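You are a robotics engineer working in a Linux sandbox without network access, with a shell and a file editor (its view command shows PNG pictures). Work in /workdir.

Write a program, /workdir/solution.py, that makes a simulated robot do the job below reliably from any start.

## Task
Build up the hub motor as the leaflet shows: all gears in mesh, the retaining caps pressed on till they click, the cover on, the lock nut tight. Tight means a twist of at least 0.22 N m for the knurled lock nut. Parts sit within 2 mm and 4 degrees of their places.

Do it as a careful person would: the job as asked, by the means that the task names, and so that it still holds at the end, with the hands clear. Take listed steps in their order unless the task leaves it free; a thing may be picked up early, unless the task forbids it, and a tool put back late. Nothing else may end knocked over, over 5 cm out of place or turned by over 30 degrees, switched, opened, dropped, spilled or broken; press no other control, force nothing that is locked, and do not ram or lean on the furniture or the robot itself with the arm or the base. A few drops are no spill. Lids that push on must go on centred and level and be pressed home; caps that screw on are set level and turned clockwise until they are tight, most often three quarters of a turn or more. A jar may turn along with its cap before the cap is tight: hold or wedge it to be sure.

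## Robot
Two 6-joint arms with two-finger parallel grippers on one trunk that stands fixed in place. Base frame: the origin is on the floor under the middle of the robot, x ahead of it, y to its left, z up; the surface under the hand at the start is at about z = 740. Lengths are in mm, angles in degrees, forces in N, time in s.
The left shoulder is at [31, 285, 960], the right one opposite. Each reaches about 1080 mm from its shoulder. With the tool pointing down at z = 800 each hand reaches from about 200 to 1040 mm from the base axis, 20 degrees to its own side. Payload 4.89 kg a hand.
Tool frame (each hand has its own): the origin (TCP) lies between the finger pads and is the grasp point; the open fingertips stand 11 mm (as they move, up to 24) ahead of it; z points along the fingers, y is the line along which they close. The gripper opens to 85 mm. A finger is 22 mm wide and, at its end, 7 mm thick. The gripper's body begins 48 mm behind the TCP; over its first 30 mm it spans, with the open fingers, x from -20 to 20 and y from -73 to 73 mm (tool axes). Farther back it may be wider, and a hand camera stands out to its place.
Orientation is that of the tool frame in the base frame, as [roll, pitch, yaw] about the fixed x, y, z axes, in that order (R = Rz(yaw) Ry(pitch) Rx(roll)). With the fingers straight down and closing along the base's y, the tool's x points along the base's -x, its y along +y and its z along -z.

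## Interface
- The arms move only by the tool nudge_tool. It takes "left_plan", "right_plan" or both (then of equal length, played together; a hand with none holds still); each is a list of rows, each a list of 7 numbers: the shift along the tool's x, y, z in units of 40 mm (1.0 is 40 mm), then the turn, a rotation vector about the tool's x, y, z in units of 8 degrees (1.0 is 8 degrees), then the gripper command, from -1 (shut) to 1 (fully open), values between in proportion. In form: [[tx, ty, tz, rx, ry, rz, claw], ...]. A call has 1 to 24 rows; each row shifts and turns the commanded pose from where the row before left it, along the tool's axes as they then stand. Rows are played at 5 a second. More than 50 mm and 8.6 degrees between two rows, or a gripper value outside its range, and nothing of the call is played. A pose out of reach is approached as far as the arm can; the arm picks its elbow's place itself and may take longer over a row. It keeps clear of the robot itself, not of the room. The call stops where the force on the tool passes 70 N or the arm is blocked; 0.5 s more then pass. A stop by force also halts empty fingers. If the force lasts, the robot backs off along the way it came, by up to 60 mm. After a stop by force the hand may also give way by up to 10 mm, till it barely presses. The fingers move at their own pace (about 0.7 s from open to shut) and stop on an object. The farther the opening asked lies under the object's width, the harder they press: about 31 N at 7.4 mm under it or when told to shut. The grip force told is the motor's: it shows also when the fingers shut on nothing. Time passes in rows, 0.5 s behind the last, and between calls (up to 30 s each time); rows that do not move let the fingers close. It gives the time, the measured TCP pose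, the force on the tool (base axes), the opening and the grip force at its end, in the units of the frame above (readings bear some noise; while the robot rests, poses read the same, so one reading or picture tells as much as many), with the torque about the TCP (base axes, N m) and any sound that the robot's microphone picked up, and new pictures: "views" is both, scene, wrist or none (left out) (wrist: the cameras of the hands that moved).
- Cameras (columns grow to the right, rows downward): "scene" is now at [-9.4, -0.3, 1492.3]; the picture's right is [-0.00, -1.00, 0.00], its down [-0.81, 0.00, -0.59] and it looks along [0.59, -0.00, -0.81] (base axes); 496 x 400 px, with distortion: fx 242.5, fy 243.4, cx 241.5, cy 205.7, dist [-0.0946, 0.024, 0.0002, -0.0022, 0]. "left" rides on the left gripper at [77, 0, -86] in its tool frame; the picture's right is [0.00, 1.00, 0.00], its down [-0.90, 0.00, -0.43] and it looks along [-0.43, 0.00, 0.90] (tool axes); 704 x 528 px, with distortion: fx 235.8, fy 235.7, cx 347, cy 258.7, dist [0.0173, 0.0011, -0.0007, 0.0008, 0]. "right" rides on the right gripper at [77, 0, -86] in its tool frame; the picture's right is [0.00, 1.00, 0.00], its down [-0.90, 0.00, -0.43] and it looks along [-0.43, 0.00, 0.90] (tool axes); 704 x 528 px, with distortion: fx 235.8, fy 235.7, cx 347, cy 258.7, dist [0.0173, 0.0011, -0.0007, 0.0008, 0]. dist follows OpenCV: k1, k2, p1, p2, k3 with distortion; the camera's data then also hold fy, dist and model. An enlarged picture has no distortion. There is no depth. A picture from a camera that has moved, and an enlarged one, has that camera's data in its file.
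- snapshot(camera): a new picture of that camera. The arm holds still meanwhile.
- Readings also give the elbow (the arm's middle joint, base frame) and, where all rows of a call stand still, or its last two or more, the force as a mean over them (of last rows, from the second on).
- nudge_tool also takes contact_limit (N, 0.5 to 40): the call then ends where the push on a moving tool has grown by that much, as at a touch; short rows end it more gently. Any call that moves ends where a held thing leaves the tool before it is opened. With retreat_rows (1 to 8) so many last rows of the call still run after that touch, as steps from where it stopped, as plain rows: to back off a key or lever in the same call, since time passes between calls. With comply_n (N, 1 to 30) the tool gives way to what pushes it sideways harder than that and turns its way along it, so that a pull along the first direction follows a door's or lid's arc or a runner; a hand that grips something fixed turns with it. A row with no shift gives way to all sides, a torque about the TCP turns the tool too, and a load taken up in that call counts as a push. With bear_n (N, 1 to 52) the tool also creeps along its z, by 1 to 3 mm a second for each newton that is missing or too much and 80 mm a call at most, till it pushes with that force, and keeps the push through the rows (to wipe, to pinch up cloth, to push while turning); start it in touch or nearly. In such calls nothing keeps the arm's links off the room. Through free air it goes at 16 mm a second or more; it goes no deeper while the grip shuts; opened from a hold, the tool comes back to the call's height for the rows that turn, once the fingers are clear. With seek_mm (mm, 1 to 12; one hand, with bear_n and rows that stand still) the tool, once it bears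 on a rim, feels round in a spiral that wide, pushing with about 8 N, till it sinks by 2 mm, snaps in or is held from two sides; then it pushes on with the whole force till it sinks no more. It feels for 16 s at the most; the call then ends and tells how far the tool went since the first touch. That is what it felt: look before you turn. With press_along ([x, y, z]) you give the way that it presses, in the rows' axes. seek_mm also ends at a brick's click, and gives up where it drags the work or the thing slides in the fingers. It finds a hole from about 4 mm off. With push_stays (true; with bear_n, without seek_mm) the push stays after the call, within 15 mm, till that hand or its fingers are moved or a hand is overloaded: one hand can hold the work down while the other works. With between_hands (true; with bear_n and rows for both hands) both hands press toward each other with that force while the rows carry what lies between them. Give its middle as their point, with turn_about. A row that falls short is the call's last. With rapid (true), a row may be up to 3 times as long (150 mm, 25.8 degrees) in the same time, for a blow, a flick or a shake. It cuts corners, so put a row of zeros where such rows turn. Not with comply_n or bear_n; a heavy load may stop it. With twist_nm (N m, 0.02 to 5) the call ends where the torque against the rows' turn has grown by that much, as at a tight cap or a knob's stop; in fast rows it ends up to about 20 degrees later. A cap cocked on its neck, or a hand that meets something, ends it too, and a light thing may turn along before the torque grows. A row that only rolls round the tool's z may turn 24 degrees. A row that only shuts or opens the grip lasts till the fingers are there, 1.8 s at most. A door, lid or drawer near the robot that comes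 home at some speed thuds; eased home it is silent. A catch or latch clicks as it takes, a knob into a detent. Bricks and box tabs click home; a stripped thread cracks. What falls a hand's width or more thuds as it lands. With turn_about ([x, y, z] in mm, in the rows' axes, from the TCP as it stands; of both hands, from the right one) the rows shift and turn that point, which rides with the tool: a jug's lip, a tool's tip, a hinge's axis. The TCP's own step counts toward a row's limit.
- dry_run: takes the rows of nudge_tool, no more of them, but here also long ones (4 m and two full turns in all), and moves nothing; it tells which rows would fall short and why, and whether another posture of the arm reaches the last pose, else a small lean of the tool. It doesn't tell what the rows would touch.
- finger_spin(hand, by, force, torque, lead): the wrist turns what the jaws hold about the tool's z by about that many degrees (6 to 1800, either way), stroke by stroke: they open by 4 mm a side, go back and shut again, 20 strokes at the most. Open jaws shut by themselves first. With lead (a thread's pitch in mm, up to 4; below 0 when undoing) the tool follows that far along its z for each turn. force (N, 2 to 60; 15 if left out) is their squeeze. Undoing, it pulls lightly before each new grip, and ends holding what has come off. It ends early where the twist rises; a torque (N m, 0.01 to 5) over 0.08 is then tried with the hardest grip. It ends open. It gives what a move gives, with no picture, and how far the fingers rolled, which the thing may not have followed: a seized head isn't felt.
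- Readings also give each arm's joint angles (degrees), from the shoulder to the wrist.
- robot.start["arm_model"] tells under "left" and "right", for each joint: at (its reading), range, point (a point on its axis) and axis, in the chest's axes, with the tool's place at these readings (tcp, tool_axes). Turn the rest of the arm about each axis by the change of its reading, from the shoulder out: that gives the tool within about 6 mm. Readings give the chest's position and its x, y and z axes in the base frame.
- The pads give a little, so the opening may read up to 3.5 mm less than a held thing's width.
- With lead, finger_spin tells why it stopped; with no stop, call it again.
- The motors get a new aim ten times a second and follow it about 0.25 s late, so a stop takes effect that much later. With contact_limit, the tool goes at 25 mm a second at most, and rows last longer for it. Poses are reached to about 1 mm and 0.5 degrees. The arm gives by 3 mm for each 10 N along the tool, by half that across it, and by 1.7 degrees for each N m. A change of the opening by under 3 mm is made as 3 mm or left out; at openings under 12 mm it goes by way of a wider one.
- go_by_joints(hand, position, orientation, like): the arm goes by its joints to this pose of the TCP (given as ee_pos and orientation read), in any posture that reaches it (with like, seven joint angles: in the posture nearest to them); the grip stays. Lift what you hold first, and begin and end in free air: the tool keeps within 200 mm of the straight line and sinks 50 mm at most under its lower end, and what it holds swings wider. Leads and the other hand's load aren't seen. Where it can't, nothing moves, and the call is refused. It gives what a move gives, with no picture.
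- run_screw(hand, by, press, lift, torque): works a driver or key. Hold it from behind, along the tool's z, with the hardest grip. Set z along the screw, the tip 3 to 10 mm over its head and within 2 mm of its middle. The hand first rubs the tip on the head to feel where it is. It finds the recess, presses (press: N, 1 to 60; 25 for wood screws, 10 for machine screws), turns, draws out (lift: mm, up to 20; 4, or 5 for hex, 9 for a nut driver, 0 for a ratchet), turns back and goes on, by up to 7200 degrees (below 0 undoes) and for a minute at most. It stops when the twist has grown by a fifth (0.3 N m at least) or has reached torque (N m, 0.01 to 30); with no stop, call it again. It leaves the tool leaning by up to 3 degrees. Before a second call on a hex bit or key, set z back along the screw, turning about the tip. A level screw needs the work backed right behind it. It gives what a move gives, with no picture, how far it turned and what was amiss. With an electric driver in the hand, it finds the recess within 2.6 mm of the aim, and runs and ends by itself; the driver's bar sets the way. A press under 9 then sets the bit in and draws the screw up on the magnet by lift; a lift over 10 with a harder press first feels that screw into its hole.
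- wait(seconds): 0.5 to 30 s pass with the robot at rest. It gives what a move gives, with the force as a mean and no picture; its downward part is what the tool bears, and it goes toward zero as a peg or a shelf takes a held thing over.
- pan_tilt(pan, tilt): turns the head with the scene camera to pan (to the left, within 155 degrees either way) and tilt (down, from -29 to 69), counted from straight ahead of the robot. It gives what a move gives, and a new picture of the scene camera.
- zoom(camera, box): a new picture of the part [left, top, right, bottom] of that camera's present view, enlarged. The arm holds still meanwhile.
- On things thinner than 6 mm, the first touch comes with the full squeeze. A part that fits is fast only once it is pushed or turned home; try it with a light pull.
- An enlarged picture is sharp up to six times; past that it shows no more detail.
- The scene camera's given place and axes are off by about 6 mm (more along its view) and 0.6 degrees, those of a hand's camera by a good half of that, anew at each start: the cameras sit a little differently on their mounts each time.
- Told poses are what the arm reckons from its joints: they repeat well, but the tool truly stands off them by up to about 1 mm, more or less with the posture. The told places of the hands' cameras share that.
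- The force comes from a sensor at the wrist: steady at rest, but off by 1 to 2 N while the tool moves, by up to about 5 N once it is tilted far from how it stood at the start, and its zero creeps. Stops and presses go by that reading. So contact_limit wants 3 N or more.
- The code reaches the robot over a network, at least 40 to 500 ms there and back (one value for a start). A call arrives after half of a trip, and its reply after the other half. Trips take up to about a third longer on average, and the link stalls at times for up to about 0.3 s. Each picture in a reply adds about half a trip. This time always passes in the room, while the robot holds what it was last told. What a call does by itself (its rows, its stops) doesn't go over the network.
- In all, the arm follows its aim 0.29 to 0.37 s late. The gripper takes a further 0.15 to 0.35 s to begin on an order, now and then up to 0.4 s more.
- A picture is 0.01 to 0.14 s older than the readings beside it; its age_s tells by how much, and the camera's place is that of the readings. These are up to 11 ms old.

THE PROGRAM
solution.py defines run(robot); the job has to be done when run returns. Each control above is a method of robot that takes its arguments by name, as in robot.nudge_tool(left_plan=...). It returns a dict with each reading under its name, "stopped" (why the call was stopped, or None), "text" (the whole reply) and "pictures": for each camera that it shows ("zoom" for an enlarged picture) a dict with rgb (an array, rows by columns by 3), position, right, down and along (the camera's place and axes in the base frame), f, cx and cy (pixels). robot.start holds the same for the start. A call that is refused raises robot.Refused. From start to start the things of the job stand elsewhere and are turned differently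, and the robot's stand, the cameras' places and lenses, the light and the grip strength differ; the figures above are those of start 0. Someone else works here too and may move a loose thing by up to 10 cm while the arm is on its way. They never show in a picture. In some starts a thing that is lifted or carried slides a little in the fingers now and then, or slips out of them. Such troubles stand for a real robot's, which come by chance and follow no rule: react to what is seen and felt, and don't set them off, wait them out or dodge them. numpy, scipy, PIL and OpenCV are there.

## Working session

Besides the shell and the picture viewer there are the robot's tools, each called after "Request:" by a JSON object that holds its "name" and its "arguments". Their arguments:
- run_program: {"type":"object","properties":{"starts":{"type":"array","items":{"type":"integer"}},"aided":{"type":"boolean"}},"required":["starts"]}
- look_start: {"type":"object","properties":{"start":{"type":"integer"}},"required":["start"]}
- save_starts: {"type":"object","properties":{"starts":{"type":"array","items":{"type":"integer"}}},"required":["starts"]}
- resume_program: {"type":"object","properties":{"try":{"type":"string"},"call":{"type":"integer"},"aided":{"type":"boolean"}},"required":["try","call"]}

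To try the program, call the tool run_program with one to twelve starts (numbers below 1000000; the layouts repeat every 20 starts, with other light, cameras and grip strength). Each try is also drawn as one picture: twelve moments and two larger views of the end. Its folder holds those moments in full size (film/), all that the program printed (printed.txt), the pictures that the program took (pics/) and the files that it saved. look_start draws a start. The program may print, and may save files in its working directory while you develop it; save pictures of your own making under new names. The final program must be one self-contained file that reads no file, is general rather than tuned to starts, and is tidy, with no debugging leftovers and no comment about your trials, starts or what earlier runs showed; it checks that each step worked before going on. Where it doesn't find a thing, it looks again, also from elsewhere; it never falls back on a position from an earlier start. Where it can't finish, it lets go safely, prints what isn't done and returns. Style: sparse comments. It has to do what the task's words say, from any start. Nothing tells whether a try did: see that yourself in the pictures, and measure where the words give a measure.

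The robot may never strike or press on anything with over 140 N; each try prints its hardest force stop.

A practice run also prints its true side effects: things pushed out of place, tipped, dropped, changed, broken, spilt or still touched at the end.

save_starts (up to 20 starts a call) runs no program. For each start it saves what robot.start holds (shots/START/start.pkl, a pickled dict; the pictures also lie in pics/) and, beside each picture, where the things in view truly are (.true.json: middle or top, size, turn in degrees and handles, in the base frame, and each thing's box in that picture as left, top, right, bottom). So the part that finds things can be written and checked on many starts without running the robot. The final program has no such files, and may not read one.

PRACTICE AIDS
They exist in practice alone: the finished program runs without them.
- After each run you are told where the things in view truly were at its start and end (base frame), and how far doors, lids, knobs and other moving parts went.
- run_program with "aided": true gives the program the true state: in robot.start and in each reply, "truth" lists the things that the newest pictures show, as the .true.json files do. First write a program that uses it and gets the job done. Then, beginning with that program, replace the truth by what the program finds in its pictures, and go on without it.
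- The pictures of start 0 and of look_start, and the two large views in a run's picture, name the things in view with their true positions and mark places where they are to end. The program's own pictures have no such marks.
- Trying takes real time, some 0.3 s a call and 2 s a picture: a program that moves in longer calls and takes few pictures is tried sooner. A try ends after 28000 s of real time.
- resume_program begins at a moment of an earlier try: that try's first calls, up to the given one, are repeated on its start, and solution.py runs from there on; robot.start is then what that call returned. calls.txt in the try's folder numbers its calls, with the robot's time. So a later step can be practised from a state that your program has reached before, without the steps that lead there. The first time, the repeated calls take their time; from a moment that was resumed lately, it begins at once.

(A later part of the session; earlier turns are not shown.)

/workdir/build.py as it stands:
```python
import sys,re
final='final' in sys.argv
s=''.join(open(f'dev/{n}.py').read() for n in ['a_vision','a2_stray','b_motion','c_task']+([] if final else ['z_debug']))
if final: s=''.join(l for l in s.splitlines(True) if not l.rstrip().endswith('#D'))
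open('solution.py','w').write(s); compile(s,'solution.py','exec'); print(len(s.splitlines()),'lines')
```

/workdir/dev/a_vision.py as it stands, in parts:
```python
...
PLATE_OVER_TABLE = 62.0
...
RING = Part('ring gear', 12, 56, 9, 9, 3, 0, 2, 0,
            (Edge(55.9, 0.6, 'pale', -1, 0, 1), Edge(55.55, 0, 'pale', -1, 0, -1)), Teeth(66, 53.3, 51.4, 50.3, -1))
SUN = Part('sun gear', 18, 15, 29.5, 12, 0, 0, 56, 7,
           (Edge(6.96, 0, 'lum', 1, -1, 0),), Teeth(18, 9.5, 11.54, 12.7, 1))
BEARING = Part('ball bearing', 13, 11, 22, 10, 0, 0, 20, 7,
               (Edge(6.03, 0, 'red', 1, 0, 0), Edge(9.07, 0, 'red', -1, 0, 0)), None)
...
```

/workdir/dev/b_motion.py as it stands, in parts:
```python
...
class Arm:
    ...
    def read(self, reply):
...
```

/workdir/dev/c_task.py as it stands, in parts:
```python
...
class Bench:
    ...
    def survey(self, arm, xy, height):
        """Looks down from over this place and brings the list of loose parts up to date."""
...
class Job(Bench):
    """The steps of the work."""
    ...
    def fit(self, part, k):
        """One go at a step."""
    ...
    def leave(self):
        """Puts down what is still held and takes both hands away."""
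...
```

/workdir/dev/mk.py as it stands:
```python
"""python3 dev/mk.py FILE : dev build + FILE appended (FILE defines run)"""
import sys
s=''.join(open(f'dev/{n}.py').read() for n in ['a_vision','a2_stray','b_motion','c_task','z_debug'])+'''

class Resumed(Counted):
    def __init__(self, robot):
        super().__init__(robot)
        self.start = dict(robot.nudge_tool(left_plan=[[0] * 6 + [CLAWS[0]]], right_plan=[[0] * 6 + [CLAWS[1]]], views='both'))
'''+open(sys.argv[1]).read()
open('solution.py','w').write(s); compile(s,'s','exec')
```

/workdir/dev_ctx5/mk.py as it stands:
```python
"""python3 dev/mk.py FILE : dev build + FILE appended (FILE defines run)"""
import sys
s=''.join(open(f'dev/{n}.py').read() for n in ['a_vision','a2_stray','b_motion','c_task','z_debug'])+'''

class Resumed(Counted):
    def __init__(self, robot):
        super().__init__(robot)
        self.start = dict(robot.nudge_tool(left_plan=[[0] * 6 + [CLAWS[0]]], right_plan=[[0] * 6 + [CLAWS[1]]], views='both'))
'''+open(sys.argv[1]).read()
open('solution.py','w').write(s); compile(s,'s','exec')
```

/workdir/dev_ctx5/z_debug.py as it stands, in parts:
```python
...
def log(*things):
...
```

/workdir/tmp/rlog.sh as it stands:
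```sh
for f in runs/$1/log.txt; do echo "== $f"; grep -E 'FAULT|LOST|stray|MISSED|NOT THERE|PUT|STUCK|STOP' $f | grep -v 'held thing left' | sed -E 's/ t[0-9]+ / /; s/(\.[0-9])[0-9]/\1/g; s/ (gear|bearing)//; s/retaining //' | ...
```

View /workdir/tmp/a.png

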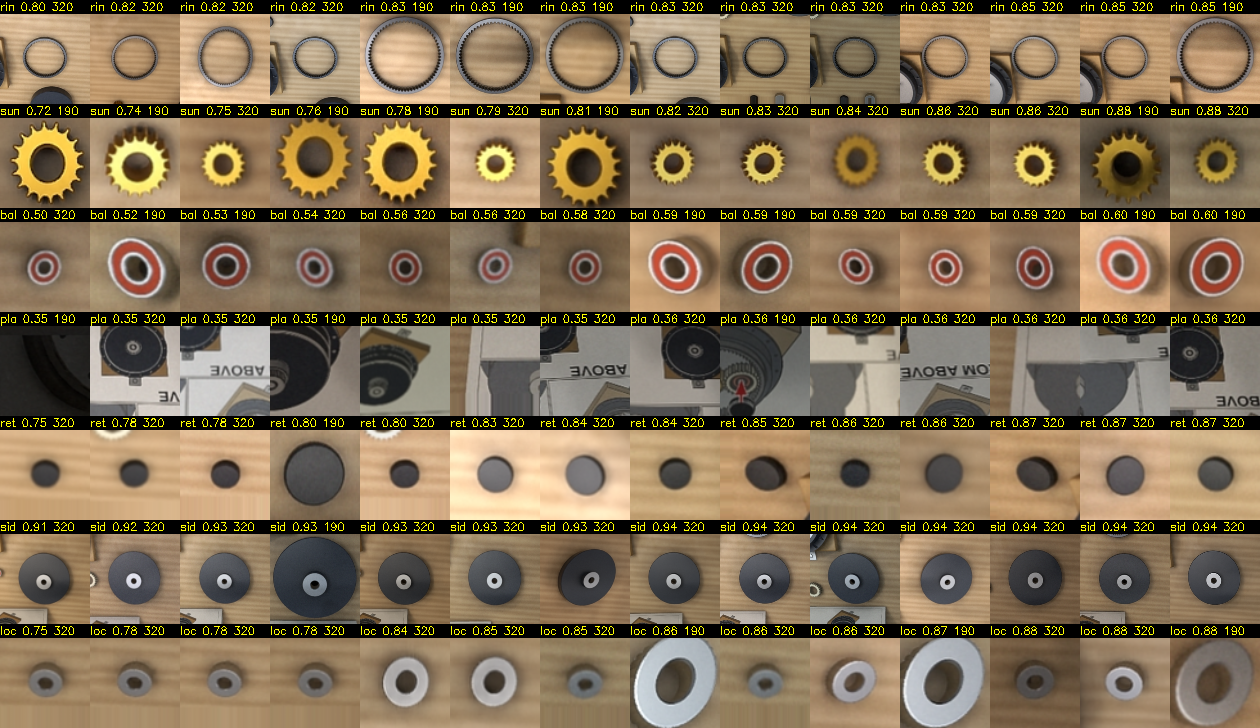

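Request:
{"name": "run_program", "arguments": {"starts": [136,132,144,145,146,147,148,149,150,151,152,153]}}

```text
start 136: the program ran to its end; ended at 1512 s after 681 calls; force stops 0; side effects: none; picture: runs/033_start136/film.png
truly, at the start (base frame, mm): ring gear middle [423.0, 61.0, 746.0], turned 122.0 degrees; sun gear middle [386.0, 190.0, 749.0], turned 39.0 degrees; ball bearing middle [377.0, -323.0, 746.0], turned 108.0 degrees; planet gear middle [495.0, -374.0, 747.0], turned -62.0 degrees; ball bearing middle [405.0, -257.0, 746.0], turned -143.0 degrees; planet gear middle [398.0, -66.0, 747.0], turned 81.0 degrees; ball bearing middle [616.0, -300.0, 746.0], turned 131.0 degrees; planet gear middle [722.0, -58.0, 747.0], turned 121.0 degrees; side cover middle [693.0, 54.0, 760.0], turned -91.0 degrees; retaining cap middle [393.0, -162.0, 744.0], turned -64.0 degrees; retaining cap middle [695.0, -326.0, 744.0], turned 88.0 degrees; retaining cap middle [522.0, -179.0, 744.0], turned -98.0 degrees; knurled lock nut middle [651.0, 216.0, 746.0], turned 35.0 degrees
truly, at the end (base frame, mm): ring gear middle [556.0, -50.0, 808.0], turned 142.0 degrees; sun gear middle [556.0, -50.0, 811.0], turned 41.0 degrees; ball bearing middle [540.0, -77.0, 808.0], turned 104.0 degrees; planet gear middle [540.0, -77.0, 809.0], turned -68.0 degrees; ball bearing middle [540.0, -23.0, 808.0], turned -141.0 degrees; planet gear middle [540.0, -23.0, 809.0], turned 82.0 degrees; ball bearing middle [587.0, -50.0, 808.0], turned 134.0 degrees; planet gear middle [587.0, -50.0, 809.0], turned 157.0 degrees; side cover middle [557.0, -50.0, 825.0], turned -91.0 degrees; retaining cap middle [540.0, -77.0, 821.0], turned -85.0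 degrees; retaining cap middle [540.0, -23.0, 821.0], turned 87.0 degrees; retaining cap middle [588.0, -50.0, 821.0], turned -147.0 degrees; knurled lock nut middle [556.0, -50.0, 852.0], turned 19.0 degrees; battery cell middle [541.0, -770.0, 781.0], turned -90.0 degrees; battery cell middle [591.0, -770.0, 781.0], turned -90.0 degrees
The hub motor is built up.

start 132: the program ran to its end; ended at 1285 s after 645 calls; force stops 0; side effects: none; picture: runs/033_start132/film.png
truly, at the start (base frame, mm): ring gear middle [591.0, 220.0, 746.0], turned -90.0 degrees; sun gear middle [449.0, 165.0, 749.0], turned 105.0 degrees; ball bearing middle [592.0, -227.0, 746.0], turned -14.0 degrees; planet gear middle [690.0, -45.0, 747.0], turned -156.0 degrees; ball bearing middle [727.0, -162.0, 746.0], turned -126.0 degrees; planet gear middle [485.0, -36.0, 747.0], turned 115.0 degrees; ball bearing middle [591.0, -143.0, 746.0], turned 149.0 degrees; planet gear middle [584.0, -83.0, 747.0], turned 139.0 degrees; side cover middle [743.0, 236.0, 760.0], turned -102.0 degrees; retaining cap middle [783.0, -252.0, 744.0], turned -23.0 degrees; retaining cap middle [655.0, -203.0, 744.0], turned -167.0 degrees; retaining cap middle [651.0, -264.0, 744.0], turned -49.0 degrees; knurled lock nut middle [749.0, 56.0, 746.0], turned -168.0 degrees
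truly, at the end (base frame, mm): ring gear middle [606.0, 50.0, 808.0], turned -109.0 degrees; sun gear middle [606.0, 50.0, 811.0], turned 99.0 degrees; ball bearing middle [590.0, 23.0, 808.0], turned -18.0 degrees; planet gear middle [638.0, 50.0, 809.0], turned -127.0 degrees; ball bearing middle [638.0, 50.0, 808.0], turned -126.0 degrees; planet gear middle [590.0, 77.0, 809.0], turned 68.0 degrees; ball bearing middle [590.0, 77.0, 808.0], turned 148.0 degrees; planet gear middle [591.0, 23.0, 809.0], turned 145.0 degrees; side cover middle [606.0, 50.0, 825.0], turned -102.0 degrees; retaining cap middle [590.0, 23.0, 821.0], turned -22.0 degrees; retaining cap middle [638.0, 50.0, 821.0], turned 158.0 degrees; retaining cap middle [590.0, 77.0, 821.0], turned -49.0 degrees; knurled lock nut middle [606.0, 50.0, 852.0], turned 167.0 degrees; battery cell middle [591.0, -670.0, 781.0], turned -90.0 degrees; battery cell middle [641.0, -670.0, 781.0], turned -90.0 degrees; battery cell middle [591.0, -720.0, 781.0], turned -90.0 degrees
The hub motor is built up.

start 144: the program ran to its end; ended at 1526 s after 653 calls; force stops 0; side effects: none; picture: runs/033_start144/film.png
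truly, at the start (base frame, mm): ring gear middle [428.0, 6.0, 746.0], turned 149.0 degrees; sun gear middle [360.0, 171.0, 749.0], turned 25.0 degrees; ball bearing middle [736.0, -160.0, 746.0], turned -44.0 degrees; planet gear middle [719.0, -4.0, 747.0], turned -66.0 degrees; ball bearing middle [638.0, -373.0, 746.0], turned -172.0 degrees; planet gear middle [681.0, -222.0, 747.0], turned 160.0 degrees; ball bearing middle [687.0, -133.0, 746.0], turned -93.0 degrees; planet gear middle [770.0, -305.0, 747.0], turned -8.0 degrees; side cover middle [717.0, 112.0, 760.0], turned -82.0 degrees; retaining cap middle [692.0, -304.0, 744.0], turned -69.0 degrees; retaining cap middle [491.0, -423.0, 744.0], turned -126.0 degrees; retaining cap middle [587.0, -241.0, 744.0], turned 103.0 degrees; knurled lock nut middle [582.0, 289.0, 746.0], turned -122.0 degrees; leaflet middle [920.0, -90.0, 873.0], turned -90.0 degrees
truly, at the end (base frame, mm): ring gear middle [606.0, -50.0, 808.0], turned 147.0 degrees; sun gear middle [606.0, -50.0, 811.0], turned 21.0 degrees; ball bearing middle [638.0, -50.0, 808.0], turned -45.0 degrees; planet gear middle [638.0, -50.0, 809.0], turned -67.0 degrees; ball bearing middle [590.0, -77.0, 808.0], turned -171.0 degrees; planet gear middle [590.0, -23.0, 809.0], turned 155.0 degrees; ball bearing middle [590.0, -23.0, 808.0], turned -105.0 degrees; planet gear middle [590.0, -77.0, 809.0], turned -8.0 degrees; side cover middle [606.0, -49.0, 825.0], turned -82.0 degrees; retaining cap middle [590.0, -23.0, 821.0], turned -72.0 degrees; retaining cap middle [590.0, -77.0, 821.0], turned -129.0 degrees; retaining cap middle [638.0, -50.0, 821.0], turned 101.0 degrees; knurled lock nut middle [606.0, -50.0, 852.0], turned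 -139.0 degrees; battery cell middle [591.0, -770.0, 781.0], turned -90.0 degrees
The hub motor is built up.

start 145: the program ran to its end; ended at 1341 s after 643 calls; force stops 0; side effects: none; picture: runs/033_start145/film.png
truly, at the start (base frame, mm): ring gear middle [517.0, 60.0, 746.0], turned 151.0 degrees; sun gear middle [617.0, 190.0, 749.0], turned 60.0 degrees; ball bearing middle [758.0, -189.0, 746.0], turned 103.0 degrees; planet gear middle [680.0, -301.0, 747.0], turned -66.0 degrees; ball bearing middle [587.0, -234.0, 746.0], turned -168.0 degrees; planet gear middle [800.0, -18.0, 747.0], turned 157.0 degrees; ball bearing middle [656.0, -157.0, 746.0], turned 37.0 degrees; planet gear middle [756.0, -387.0, 747.0], turned 26.0 degrees; side cover middle [761.0, 179.0, 760.0], turned -178.0 degrees; retaining cap middle [784.0, -332.0, 744.0], turned 0.0 degrees; retaining cap middle [498.0, -343.0, 744.0], turned 119.0 degrees; retaining cap middle [555.0, -305.0, 744.0], turned -120.0 degrees; knurled lock nut middle [551.0, 217.0, 746.0], turned -129.0 degrees
truly, at the end (base frame, mm): ring gear middle [656.0, -50.0, 808.0], turned 169.0 degrees; sun gear middle [656.0, -50.0, 811.0], turned 61.0 degrees; ball bearing middle [640.0, -22.0, 808.0], turned 105.0 degrees; planet gear middle [640.0, -22.0, 809.0], turned -67.0 degrees; ball bearing middle [688.0, -50.0, 808.0], turned -169.0 degrees; planet gear middle [688.0, -50.0, 809.0], turned 159.0 degrees; ball bearing middle [640.0, -77.0, 808.0], turned 2.0 degrees; planet gear middle [640.0, -77.0, 809.0], turned 22.0 degrees; side cover middle [657.0, -50.0, 825.0], turned -178.0 degrees; retaining cap middle [688.0, -50.0, 821.0], turned -1.0 degrees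; retaining cap middle [640.0, -77.0, 821.0], turned 118.0 degrees; retaining cap middle [640.0, -22.0, 821.0], turned -118.0 degrees; knurled lock nut middle [656.0, -50.0, 852.0], turned -148.0 degrees
The hub motor is built up.

start 146: the program ran to its end; ended at 1508 s after 659 calls; force stops 0; side effects: none; picture: runs/033_start146/film.png
truly, at the start (base frame, mm): ring gear middle [308.0, 177.0, 746.0], turned -64.0 degrees; sun gear middle [452.0, 300.0, 749.0], turned -12.0 degrees; ball bearing middle [506.0, -88.0, 746.0], turned -66.0 degrees; planet gear middle [385.0, -204.0, 747.0], turned 24.0 degrees; ball bearing middle [613.0, -266.0, 746.0], turned -67.0 degrees; planet gear middle [709.0, -156.0, 747.0], turned -126.0 degrees; ball bearing middle [619.0, -174.0, 746.0], turned -123.0 degrees; planet gear middle [594.0, -72.0, 747.0], turned -100.0 degrees; side cover middle [751.0, 407.0, 760.0], turned -178.0 degrees; retaining cap middle [701.0, -58.0, 744.0], turned 145.0 degrees; retaining cap middle [696.0, 9.0, 744.0], turned 131.0 degrees; retaining cap middle [685.0, 168.0, 744.0], turned -2.0 degrees; knurled lock nut middle [591.0, -12.0, 746.0], turned -163.0 degrees; leaflet middle [870.0, 60.0, 873.0], turned -90.0 degrees
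truly, at the end (base frame, mm): sun gear middle [556.0, 100.0, 811.0], turned -21.0 degrees; ball bearing middle [587.0, 100.0, 808.0], turned -64.0 degrees; planet gear middle [540.0, 73.0, 809.0], turned 23.0 degrees; ball bearing middle [540.0, 127.0, 808.0], turned -70.0 degrees; planet gear middle [540.0, 127.0, 809.0], turned -127.0 degrees; ball bearing middle [540.0, 73.0, 808.0], turned -125.0 degrees; planet gear middle [587.0, 100.0, 809.0], turned -67.0 degrees; side cover middle [557.0, 100.0, 825.0], turned -178.0 degrees; retaining cap middle [540.0, 73.0, 821.0], turned 143.0 degrees; retaining cap middle [540.0, 127.0, 821.0], turned 131.0 degrees; retaining cap middle [588.0, 100.0, 821.0], turned -3.0 degrees; knurled lock nut middle [556.0, 100.0, 852.0], turned 89.0 degrees; battery cell middle [541.0, -620.0, 781.0], turned -90.0 degrees; battery cell middle [591.0, -620.0, 781.0], turned -90.0 degrees; battery cell middle [541.0, -670.0, 781.0], turned -90.0 degrees; battery cell middle [591.0, -670.0, 781.0], turned -90.0 degrees
The hub motor is built up.

start 147: the program ran to its end; ended at 1393 s after 637 calls; force stops 0; side effects: none; picture: runs/033_start147/film.png
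truly, at the start (base frame, mm): ring gear middle [403.0, 177.0, 746.0], turned 9.0 degrees; sun gear middle [646.0, 109.0, 749.0], turned 153.0 degrees; ball bearing middle [452.0, 62.0, 746.0], turned -8.0 degrees; planet gear middle [647.0, -197.0, 747.0], turned -79.0 degrees; ball bearing middle [700.0, -292.0, 746.0], turned -122.0 degrees; planet gear middle [755.0, -229.0, 747.0], turned -101.0 degrees; ball bearing middle [721.0, -101.0, 746.0], turned 97.0 degrees; planet gear middle [451.0, -204.0, 747.0], turned 32.0 degrees; side cover middle [746.0, 231.0, 760.0], turned 74.0 degrees; retaining cap middle [446.0, -132.0, 744.0], turned 80.0 degrees; retaining cap middle [779.0, -334.0, 744.0], turned -123.0 degrees; retaining cap middle [503.0, -407.0, 744.0], turned -75.0 degrees; knurled lock nut middle [702.0, 60.0, 746.0], turned 10.0 degrees
truly, at the end (base frame, mm): ring gear middle [606.0, -50.0, 808.0], turned 10.0 degrees; sun gear middle [606.0, -50.0, 811.0], turned 160.0 degrees; ball bearing middle [590.0, -23.0, 808.0], turned -15.0 degrees; planet gear middle [637.0, -50.0, 809.0], turned -69.0 degrees; ball bearing middle [590.0, -77.0, 808.0], turned -123.0 degrees; planet gear middle [590.0, -77.0, 809.0], turned -98.0 degrees; ball bearing middle [637.0, -50.0, 808.0], turned 99.0 degrees; planet gear middle [591.0, -23.0, 809.0], turned 36.0 degrees; side cover middle [606.0, -50.0, 825.0], turned 74.0 degrees; retaining cap middle [590.0, -23.0, 821.0], turned 81.0 degrees; retaining cap middle [638.0, -50.0, 821.0], turned -123.0 degrees; knurled lock nut middle [606.0, -50.0, 852.0], turned -25.0 degrees; battery cell middle [591.0, -770.0, 781.0], turned -90.0 degrees
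The hub motor is built up.

start 148: the program ran to its end; ended at 1368 s after 659 calls; force stops 0; side effects: none; picture: runs/033_start148/film.png
truly, at the start (base frame, mm): ring gear middle [440.0, 208.0, 746.0], turned 108.0 degrees; sun gear middle [496.0, 375.0, 749.0], turned 16.0 degrees; ball bearing middle [588.0, -247.0, 746.0], turned -122.0 degrees; planet gear middle [643.0, -158.0, 747.0], turned 99.0 degrees; ball bearing middle [790.0, -285.0, 746.0], turned 165.0 degrees; planet gear middle [717.0, -68.0, 747.0], turned -99.0 degrees; ball bearing middle [629.0, -98.0, 746.0], turned -34.0 degrees; planet gear middle [692.0, 81.0, 747.0], turned 82.0 degrees; side cover middle [667.0, 243.0, 760.0], turned -105.0 degrees; retaining cap middle [495.0, -111.0, 744.0], turned 58.0 degrees; retaining cap middle [540.0, -162.0, 744.0], turned -148.0 degrees; retaining cap middle [570.0, -101.0, 744.0], turned 72.0 degrees; knurled lock nut middle [650.0, 375.0, 746.0], turned 85.0 degrees
truly, at the end (base frame, mm): ring gear middle [556.0, 50.0, 808.0], turned 137.0 degrees; sun gear middle [556.0, 50.0, 811.0], turned 20.0 degrees; ball bearing middle [540.0, 77.0, 808.0], turned -123.0 degrees; planet gear middle [540.0, 23.0, 809.0], turned 99.0 degrees; ball bearing middle [540.0, 23.0, 808.0], turned 163.0 degrees; planet gear middle [540.0, 77.0, 809.0], turned -96.0 degrees; ball bearing middle [587.0, 50.0, 808.0], turned 3.0 degrees; planet gear middle [588.0, 50.0, 809.0], turned 82.0 degrees; side cover middle [556.0, 50.0, 825.0], turned -105.0 degrees; retaining cap middle [540.0, 77.0, 821.0], turned 59.0 degrees; retaining cap middle [540.0, 23.0, 821.0], turned -151.0 degrees; retaining cap middle [588.0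, 50.0, 821.0], turned 74.0 degrees; knurled lock nut middle [556.0, 50.0, 852.0], turned 54.0 degrees; battery cell middle [541.0, -670.0, 781.0], turned -90.0 degrees; battery cell middle [591.0, -670.0, 781.0], turned -90.0 degrees; battery cell middle [541.0, -720.0, 781.0], turned -90.0 degrees
The hub motor is built up.

start 149: the program ran to its end; ended at 1647 s after 674 calls; force stops 0; side effects: none; picture: runs/033_start149/film.png
truly, at the start (base frame, mm): ring gear middle [486.0, 271.0, 746.0], turned -142.0 degrees; sun gear middle [622.0, 228.0, 749.0], turned 35.0 degrees; ball bearing middle [376.0, -17.0, 746.0], turned 78.0 degrees; planet gear middle [684.0, -207.0, 747.0], turned -147.0 degrees; ball bearing middle [622.0, -208.0, 746.0], turned -139.0 degrees; planet gear middle [389.0, 79.0, 747.0], turned 135.0 degrees; ball bearing middle [442.0, 143.0, 746.0], turned 90.0 degrees; planet gear middle [705.0, 24.0, 747.0], turned 147.0 degrees; side cover middle [640.0, 454.0, 760.0], turned -26.0 degrees; retaining cap middle [716.0, 82.0, 744.0], turned -71.0 degrees; retaining cap middle [464.0, -304.0, 744.0], turned 98.0 degrees; retaining cap middle [710.0, -149.0, 744.0], turned -165.0 degrees; knurled lock nut middle [661.0, 287.0, 746.0], turned 179.0 degrees; leaflet middle [873.0, 4.0, 873.0], turned -89.0 degrees
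truly, at the end (base frame, mm): ring gear middle [556.0, 50.0, 808.0], turned -142.0 degrees; sun gear middle [556.0, 50.0, 811.0], turned 41.0 degrees; ball bearing middle [587.0, 50.0, 808.0], turned 80.0 degrees; planet gear middle [540.0, 23.0, 809.0], turned -142.0 degrees; ball bearing middle [540.0, 23.0, 808.0], turned -122.0 degrees; planet gear middle [540.0, 77.0, 809.0], turned 142.0 degrees; ball bearing middle [540.0, 77.0, 808.0], turned 93.0 degrees; planet gear middle [587.0, 50.0, 809.0], turned 111.0 degrees; side cover middle [556.0, 50.0, 825.0], turned -26.0 degrees; retaining cap middle [588.0, 50.0, 821.0], turned -71.0 degrees; retaining cap middle [540.0, 77.0, 821.0], turned -166.0 degrees; knurled lock nut middle [556.0, 50.0, 852.0], turned 106.0 degrees; battery cell middle [541.0, -670.0, 781.0], turned -90.0 degrees; battery cell middle [591.0, -670.0, 781.0], turned -90.0 degrees; battery cell middle [541.0, -720.0, 781.0], turned -90.0 degrees; battery cell middle [591.0, -720.0, 781.0], turned -90.0 degrees
The hub motor is built up.

start 150: the program ran to its end; ended at 1332 s after 638 calls; force stops 0; side effects: none; picture: runs/033_start150/film.png
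truly, at the start (base frame, mm): ring gear middle [385.0, 74.0, 746.0], turned -7.0 degrees; sun gear middle [663.0, 131.0, 749.0], turned -120.0 degrees; ball bearing middle [387.0, -75.0, 746.0], turned -48.0 degrees; planet gear middle [409.0, -255.0, 747.0], turned 123.0 degrees; ball bearing middle [665.0, -243.0, 746.0], turned -107.0 degrees; planet gear middle [649.0, -172.0, 747.0], turned -47.0 degrees; ball bearing middle [480.0, -170.0, 746.0], turned -50.0 degrees; planet gear middle [694.0, 42.0, 747.0], turned -114.0 degrees; side cover middle [643.0, 259.0, 760.0], turned -14.0 degrees; retaining cap middle [338.0, -99.0, 744.0], turned -5.0 degrees; retaining cap middle [598.0, -232.0, 744.0], turned 160.0 degrees; retaining cap middle [704.0, -316.0, 744.0], turned -103.0 degrees; knurled lock nut middle [792.0, 345.0, 746.0], turned -44.0 degrees; battery cell middle [591.0, -670.0, 781.0], turned -90.0 degrees; battery cell middle [541.0, -670.0, 781.0], turned -90.0 degrees
truly, at the end (base frame, mm): ring gear middle [556.0, 50.0, 808.0], turned -6.0 degrees; sun gear middle [556.0, 50.0, 811.0], turned -118.0 degrees; ball bearing middle [540.0, 78.0, 808.0], turned -88.0 degrees; planet gear middle [540.0, 23.0, 809.0], turned 126.0 degrees; ball bearing middle [587.0, 50.0, 808.0], turned -106.0 degrees; planet gear middle [540.0, 78.0, 809.0], turned -55.0 degrees; ball bearing middle [540.0, 23.0, 808.0], turned -48.0 degrees; planet gear middle [588.0, 50.0, 809.0], turned -114.0 degrees; side cover middle [556.0, 50.0, 825.0], turned -14.0 degrees; retaining cap middle [540.0, 77.0, 821.0], turned -4.0 degrees; retaining cap middle [587.0, 50.0, 821.0], turned 161.0 degrees; retaining cap middle [540.0, 23.0, 821.0], turned -103.0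 degrees; knurled lock nut middle [556.0, 50.0, 852.0], turned -65.0 degrees; battery cell middle [541.0, -670.0, 781.0], turned -90.0 degrees; battery cell middle [591.0, -670.0, 781.0], turned -90.0 degrees; battery cell middle [541.0, -720.0, 781.0], turned -90.0 degrees
The hub motor is built up.

start 151: the program ran to its end; ended at 1420 s after 707 calls; force stops 0; side effects: none; picture: runs/033_start151/film.png
truly, at the start (base frame, mm): ring gear middle [578.0, 112.0, 746.0], turned 19.0 degrees; sun gear middle [701.0, 317.0, 749.0], turned 72.0 degrees; ball bearing middle [751.0, -337.0, 746.0], turned -21.0 degrees; planet gear middle [494.0, -204.0, 747.0], turned 55.0 degrees; ball bearing middle [752.0, -260.0, 746.0], turned -151.0 degrees; planet gear middle [611.0, -151.0, 747.0], turned 163.0 degrees; ball bearing middle [590.0, -215.0, 746.0], turned 20.0 degrees; planet gear middle [766.0, -32.0, 747.0], turned -44.0 degrees; side cover middle [764.0, 155.0, 760.0], turned -111.0 degrees; retaining cap middle [485.0, 6.0, 744.0], turned -43.0 degrees; retaining cap middle [751.0, -165.0, 744.0], turned -86.0 degrees; retaining cap middle [367.0, -277.0, 744.0], turned 155.0 degrees; knurled lock nut middle [534.0, 282.0, 746.0], turned -33.0 degrees; leaflet middle [924.0, -155.0, 873.0], turned -90.0 degrees
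truly, at the end (base frame, mm): ring gear middle [606.0, -50.0, 808.0], turned -32.0 degrees; sun gear middle [606.0, -50.0, 811.0], turned 78.0 degrees; ball bearing middle [637.0, -50.0, 808.0], turned -152.0 degrees; ball bearing middle [590.0, -23.0, 808.0], turned 22.0 degrees; planet gear middle [637.0, -50.0, 809.0], turned -38.0 degrees; side cover middle [606.0, -50.0, 825.0], turned -113.0 degrees; retaining cap middle [590.0, -23.0, 821.0], turned -65.0 degrees; retaining cap middle [638.0, -50.0, 821.0], turned -84.0 degrees; knurled lock nut middle [606.0, -50.0, 852.0], turned -53.0 degrees; battery cell middle [591.0, -770.0, 781.0], turned -90.0 degrees
The hub motor is built up.

start 152: the program ran to its end; ended at 1415 s after 650 calls; force stops 0; side effects: none; picture: runs/033_start152/film.png
truly, at the start (base frame, mm): ring gear middle [591.0, 220.0, 746.0], turned -90.0 degrees; sun gear middle [449.0, 165.0, 749.0], turned 105.0 degrees; ball bearing middle [592.0, -227.0, 746.0], turned -14.0 degrees; planet gear middle [690.0, -45.0, 747.0], turned -156.0 degrees; ball bearing middle [727.0, -162.0, 746.0], turned -126.0 degrees; planet gear middle [485.0, -36.0, 747.0], turned 115.0 degrees; ball bearing middle [591.0, -143.0, 746.0], turned 149.0 degrees; planet gear middle [584.0, -83.0, 747.0], turned 139.0 degrees; side cover middle [743.0, 236.0, 760.0], turned -102.0 degrees; retaining cap middle [783.0, -252.0, 744.0], turned -23.0 degrees; retaining cap middle [655.0, -203.0, 744.0], turned -167.0 degrees; retaining cap middle [651.0, -264.0, 744.0], turned -49.0 degrees; knurled lock nut middle [749.0, 56.0, 746.0], turned -168.0 degrees
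truly, at the end (base frame, mm): ring gear middle [606.0, 50.0, 808.0], turned -109.0 degrees; sun gear middle [606.0, 50.0, 811.0], turned 102.0 degrees; ball bearing middle [590.0, 23.0, 808.0], turned -14.0 degrees; planet gear middle [638.0, 50.0, 809.0], turned 82.0 degrees; ball bearing middle [637.0, 50.0, 808.0], turned -125.0 degrees; planet gear middle [590.0, 77.0, 809.0], turned 67.0 degrees; ball bearing middle [590.0, 77.0, 808.0], turned 147.0 degrees; planet gear middle [591.0, 23.0, 809.0], turned 141.0 degrees; side cover middle [606.0, 50.0, 825.0], turned -102.0 degrees; retaining cap middle [590.0, 23.0, 821.0], turned -21.0 degrees; retaining cap middle [637.0, 50.0, 821.0], turned 152.0 degrees; retaining cap middle [590.0, 77.0, 821.0], turned -49.0 degrees; knurled lock nut middle [606.0, 50.0, 852.0], turned 166.0 degrees; battery cell middle [591.0, -670.0, 781.0], turned -90.0 degrees; battery cell middle [641.0, -670.0, 781.0], turned -90.0 degrees; battery cell middle [591.0, -720.0, 781.0], turned -90.0 degrees
The hub motor is built up.

start 153: the program ran to its end; ended at 1296 s after 646 calls; force stops 0; side effects: none; picture: runs/033_start153/film.png
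truly, at the start (base frame, mm): ring gear middle [608.0, 195.0, 746.0], turned 142.0 degrees; sun gear middle [524.0, -11.0, 749.0], turned 3.0 degrees; ball bearing middle [562.0, -254.0, 746.0], turned -20.0 degrees; planet gear middle [575.0, -180.0, 747.0], turned 62.0 degrees; ball bearing middle [722.0, -406.0, 746.0], turned 113.0 degrees; planet gear middle [642.0, -226.0, 747.0], turned -27.0 degrees; ball bearing middle [713.0, -204.0, 746.0], turned 110.0 degrees; planet gear middle [721.0, -345.0, 747.0], turned 76.0 degrees; side cover middle [774.0, 229.0, 760.0], turned -7.0 degrees; retaining cap middle [667.0, 83.0, 744.0], turned 75.0 degrees; retaining cap middle [777.0, -35.0, 744.0], turned 117.0 degrees; retaining cap middle [783.0, -409.0, 744.0], turned 135.0 degrees; knurled lock nut middle [748.0, 80.0, 746.0], turned 96.0 degrees
truly, at the end (base frame, mm): ring gear middle [656.0, -50.0, 808.0], turned 142.0 degrees; sun gear middle [656.0, -50.0, 811.0], turned 0.0 degrees; ball bearing middle [640.0, -23.0, 808.0], turned -18.0 degrees; planet gear middle [640.0, -23.0, 809.0], turned 69.0 degrees; planet gear middle [688.0, -50.0, 809.0], turned -24.0 degrees; ball bearing middle [688.0, -50.0, 808.0], turned 112.0 degrees; planet gear middle [641.0, -77.0, 809.0], turned 83.0 degrees; side cover middle [656.0, -50.0, 825.0], turned -10.0 degrees; retaining cap middle [640.0, -23.0, 821.0], turned 80.0 degrees; retaining cap middle [688.0, -50.0, 821.0], turned 86.0 degrees; retaining cap middle [640.0, -77.0, 821.0], turned 136.0 degrees; knurled lock nut middle [656.0, -50.0, 852.0], turned 67.0 degrees
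The hub motor is built up.
```

```bash
cd /workdir; bash tmp/rlog.sh '033_*' 10 | grep -B1 -v '==' | grep -v '^--'; grep -c MISSED runs/033_*/log.txt | grep -v ':0'; grep 'feel 0 ' runs/03[03]_*/log.txt | awk '{print $5}' | sort -n | sed -n '1,3p;$p' | tr '\n' ' '; grep inspect runs/03[03]_*/log.txt | awk '$NF<0.45' | cut -c1-130; grep -E 'survey right \[(2|3)' runs/033_start136/log.txt | cut -c1-150; cat dev/x_nut_base.py
```

```text
== runs/033_start136/log.txt
#130 stray sun [-82.7 119.8] [-118.0 166.7 -54.8] [0.0 0.0 1.0] 0.8 None
== runs/033_start144/log.txt
#208 STOP right stopped in row 5 (right hand): it sank and bears again, or is held from two sides; the commanded pose is now the measured one [591.0 -
== runs/033_start146/log.txt
#643 STOP right stopped in row 15 (right hand): the torque grew by the amount asked; the commanded pose is now the measured one [561.3 107.7 872.5] [0
== runs/033_start149/log.txt
#567 stray lock nut [51.6 116.6] [53.3 122.8 -56.7] [0.1 0.1 0.9] 0.9 None
== runs/033_start151/log.txt
#96 STOP left stopped in row 5 (left hand): it sank and bears again, or is held from two sides; the commanded pose is now the measured one [632.5 -95.
#546 stray side cover [105.9 139.6] [132.7 132.1 -42.4] [-0.0 0.0 1.0] 0.6 None
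#572 stray side cover [123.3 123.4] [129.7 130.6 -42.5] [0.0 0.0 1.0] 0.6 None
#691 STOP left stopped in row 22 (left hand): the torque grew by the amount asked; the commanded pose is now the measured one [616.8 -54.6 871.5] [0.1
== runs/033_start152/log.txt
#634 STOP left stopped in row 17 (left hand): the torque grew by the amount asked; the commanded pose is now the measured one [597.2 51.1 871.9] [0.0 
== runs/033_start153/log.txt
#244 STOP right stopped in row 5 (right hand): it sank and bears again, or is held from two sides; the commanded pose is now the measured one [640.0 -
-0.23 -0.20 -0.13 0.37 runs/030_start134/log.txt:#105 t176 inspect ring gear [0.06 -0.09 0.00] 0.44
runs/033_start136/log.txt:#105 t209 inspect ring gear [0.10 0.32 0.00] 0.44
runs/033_start148/log.txt:#106 t195 inspect ring gear [-0.63 0.12 0.00] 0.44
#248 t477 survey right [376.63 -323.92 929.43] [('ret', [390.0, -165.0], 0.96), ('pla', [495.0, -375.0], 0.93), ('bal', [377.0, -324.0], 0.8)]
#332 t613 survey right [397.18 -65.92 929.90] [('ret', [391.0, -160.0], 0.96), ('pla', [397.0, -66.0], 0.92)]
#450 t808 survey right [390.78 -159.88 929.40] [('ret', [391.0, -162.0], 0.96)]
#499 t895 survey right [390.43 -162.90 929.91] [('ret', [332.0, -208.0], 0.97)]
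#505 t903 survey right [332.81 -207.93 929.30] [('ret', [330.0, -209.0], 0.96)]

CLAWS = (0.05, 1)
def run(robot):
    robot = Resumed(robot)
    arm = Arm(robot, 'left'); arm.claw = 0.05
    def truth():
        return [t for t in robot.snapshot(camera='left')['truth'] if 'nut' in t['name']][0]
    nut = lambda: truth()['yaw']
    c = np.r_[arm.pos[:2], 872.3]
    def sweep(n, d, limit=9):
        arm.move(c, 30, settle=2)
        free = np.mean([arm.read(robot.wait(seconds=0.5))['left_wrist_torque'][2] for _ in range(4)]); n0 = nut()
        arm.grip(0); out = []
        for _ in range(n):
            arm.play([[0, 0, 0, 0, 0, d / 8, -1]] + arm.still(1), views='wrist')
            t = [t for t in arm.reply['truth'] if 'nut' in t['name']][0]
            out.append(f"{t['yaw']:.0f}:{100 * (arm.torque[2] - free):.0f}")
        arm.grip(42)
        print(d, 'from', n0, ' '.join(out), 'end', nut(), arm.heard)
    def spin(**kw):
        arm.move(c, arm.yaw, settle=2)
        r = arm.read(robot.finger_spin(hand='left', **kw)); print('spin', kw, r['stopped'], r.get('fingers rolled'), r.get('strokes'), nut())
    def stroke(d, n, **kw):
        arm.move(c, 60, settle=2); arm.grip(0)
        arm.play([[0, 0, 0, 0, 0, d / 8, -1]] * n + arm.still(2), **kw); t = arm.torque[2]
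        arm.grip(42); return f'{nut():.0f}({t:.2f})'
    c = np.array([555.5, -50.3, 872.0])
```

```bash
cd /workdir; grep -h SOUND runs/03[03]_*/log.txt | sed -E 's/^#[0-9]+ t[0-9]+ //' | sort | uniq -c; grep ' cal ' runs/030_start136/log.txt; cat > dev/x_near.py <<'E'

CLAWS = (1, 1)
def run(robot):
    robot = Resumed(robot)
    job = Job(robot)
    cal = CAL
    for arm, (fix, hub) in zip(job.arms, cal):
        arm.fix, arm.hub, arm.table = np.array(fix), np.array(hub), hub[2] - PLATE_OVER_TABLE
    job.hub, job.pins = job.arms[1].hub, np.array([0, 120., -120])
    job.fitted = {(RING, None), (SUN, None), (BEARING, 0), (BEARING, 1)}
    for arm in job.arms:
        for dx in (-130, 120):
            job.survey(arm, job.hub[:2] + [dx, 200 * arm.sign], 320)
    for _ in range(4):
        if (BEARING, 2) not in job.fitted:
            job.fit(BEARING, 2)
    print(len(job.fitted))
    job.leave()
E
python3 - <<'E'
import re
h=re.findall(r'cal (?:left|right) \[(.*?)\] \[(.*?)\]',open('runs/030_start136/log.txt').read())
cal=[[list(map(float,v.split())) for v in p] for p in h]
s=open('dev/x_near.py').read().replace('CAL\n',repr(cal)+'\n'); open('dev/x_near.py','w').write(s)
E
python3 dev/mk.py dev/x_near.py
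```

```text
     69 SOUND {'heard': 'snap'}
#22 t42 cal left [-1.46 0.58 5.75 -0.18 0.00 -0.07] [556.31 -49.36 802.90] 0.07 True
#48 t94 cal right [-1.51 3.14 -4.57 0.06 0.08 0.15] [555.52 -50.27 801.80] 0.10 True
```

Request:
{"name": "resume_program", "arguments": {"try": "030_start136", "call": 234}}

```text
start 136: the program ran to its end; ended at 802 s after 162 calls; force stops 0; side effects: none; picture: runs/034_start136/film.png
truly, at the start (base frame, mm): ring gear middle [423.0, 61.0, 746.0], turned 122.0 degrees; sun gear middle [386.0, 190.0, 749.0], turned 39.0 degrees; ball bearing middle [377.0, -323.0, 746.0], turned 108.0 degrees; planet gear middle [495.0, -374.0, 747.0], turned -62.0 degrees; ball bearing middle [405.0, -257.0, 746.0], turned -143.0 degrees; planet gear middle [398.0, -66.0, 747.0], turned 81.0 degrees; ball bearing middle [616.0, -300.0, 746.0], turned 131.0 degrees; planet gear middle [722.0, -58.0, 747.0], turned 121.0 degrees; side cover middle [693.0, 54.0, 760.0], turned -91.0 degrees; retaining cap middle [393.0, -162.0, 744.0], turned -64.0 degrees; retaining cap middle [695.0, -326.0, 744.0], turned 88.0 degrees; retaining cap middle [522.0, -179.0, 744.0], turned -98.0 degrees; knurled lock nut middle [651.0, 216.0, 746.0], turned 35.0 degrees
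truly, at the end (base frame, mm): ring gear middle [556.0, -50.0, 808.0], turned 141.0 degrees; sun gear middle [556.0, -50.0, 811.0], turned 40.0 degrees; ball bearing middle [540.0, -77.0, 808.0], turned 125.0 degrees; planet gear middle [495.0, -374.0, 747.0], turned -62.0 degrees; ball bearing middle [540.0, -23.0, 808.0], turned -140.0 degrees; planet gear middle [398.0, -66.0, 747.0], turned 81.0 degrees; ball bearing middle [588.0, -50.0, 808.0], turned 133.0 degrees; planet gear middle [722.0, -58.0, 747.0], turned 121.0 degrees; side cover middle [693.0, 54.0, 760.0], turned -91.0 degrees; retaining cap middle [393.0, -162.0, 744.0], turned -64.0 degrees; retaining cap middle [695.0, -326.0, 744.0], turned 88.0 degrees; retaining cap middle [522.0, -179.0, 744.0], turned -98.0 degrees; knurled lock nut middle [651.0, 216.0, 746.0], turned 35.0 degrees; battery cell middle [541.0, -770.0, 781.0], turned -90.0 degrees; battery cell middle [591.0, -770.0, 781.0], turned -90.0 degrees
5
```

```bash
cd /workdir; python3 build.py; grep -E 'stray|MISS|LOST|inspect' runs/034_start136/log.txt | cut -c1-150; for r in 033_start146 033_start151 033_start152 033_start149 033_start153; do echo $r $(grep -o '_grasp_force: [0-9.]*' -h runs/$r/texts.txt | sort -k2 -n | tail -30 | head -1) $(grep -c snap runs/$r/log.txt) $(grep ' spin ' runs/$r/log.txt | tail -1 | awk '{print $1, $(NF-1)}') $(grep 'torque grew' runs/$r/log.txt | cut -d' ' -f1); done; grep -L snap runs/03[03]_*/log.txt
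```

```text
1307 lines
#22 t480 MISSED ball bearing 36.00 [-0.21 0.07 73.03]
#36 t508 MISSED ball bearing 36.00 [-0.54 0.06 73.33]
#50 t533 MISSED ball bearing 36.00 [-0.37 -0.34 74.63]
#64 t557 MISSED ball bearing 36.00 [-1.12 0.43 73.63]
#98 t630 stray ball bearing [-267.34 -316.09] [-266.50 -316.04 -57.72] [0.01 -0.03 1.00] 0.74 None
#98 t630 stray grasp -0.61 [295.76 -367.88 769.44] -13.24 15 14.13
#105 t674 stray grip [-0.66 0.48 0.26] 22.00 [0.40 0.40 0.80]
#111 t692 stray laid [0.21 -0.18 -2.77] [0.50 0.20 1.10] [0.01 -0.03 1.00]
#122 t717 stray ball bearing [54.57 -203.04] [54.15 -203.03 -57.13] [-0.02 -0.00 1.00] 0.76 None
#158 t795 inspect ball bearing [-0.10 -0.21 0.00] 0.73
#158 t795 inspect ball bearing [0.08 -0.13 0.00] 0.76
#158 t795 inspect ball bearing [-0.09 -0.08 0.00] 0.77
033_start146 _grasp_force: 34.1 3 #589 373.00 #643
033_start151 _grasp_force: 35.1 3 #642 361.00 #691
033_start152 _grasp_force: 40.0 3 #575 373.00 #634
033_start149 _grasp_force: 31.1 3 #598 361.00
033_start153 _grasp_force: 42.1 3 #570 361.00
runs/030_start136/log.txt
```

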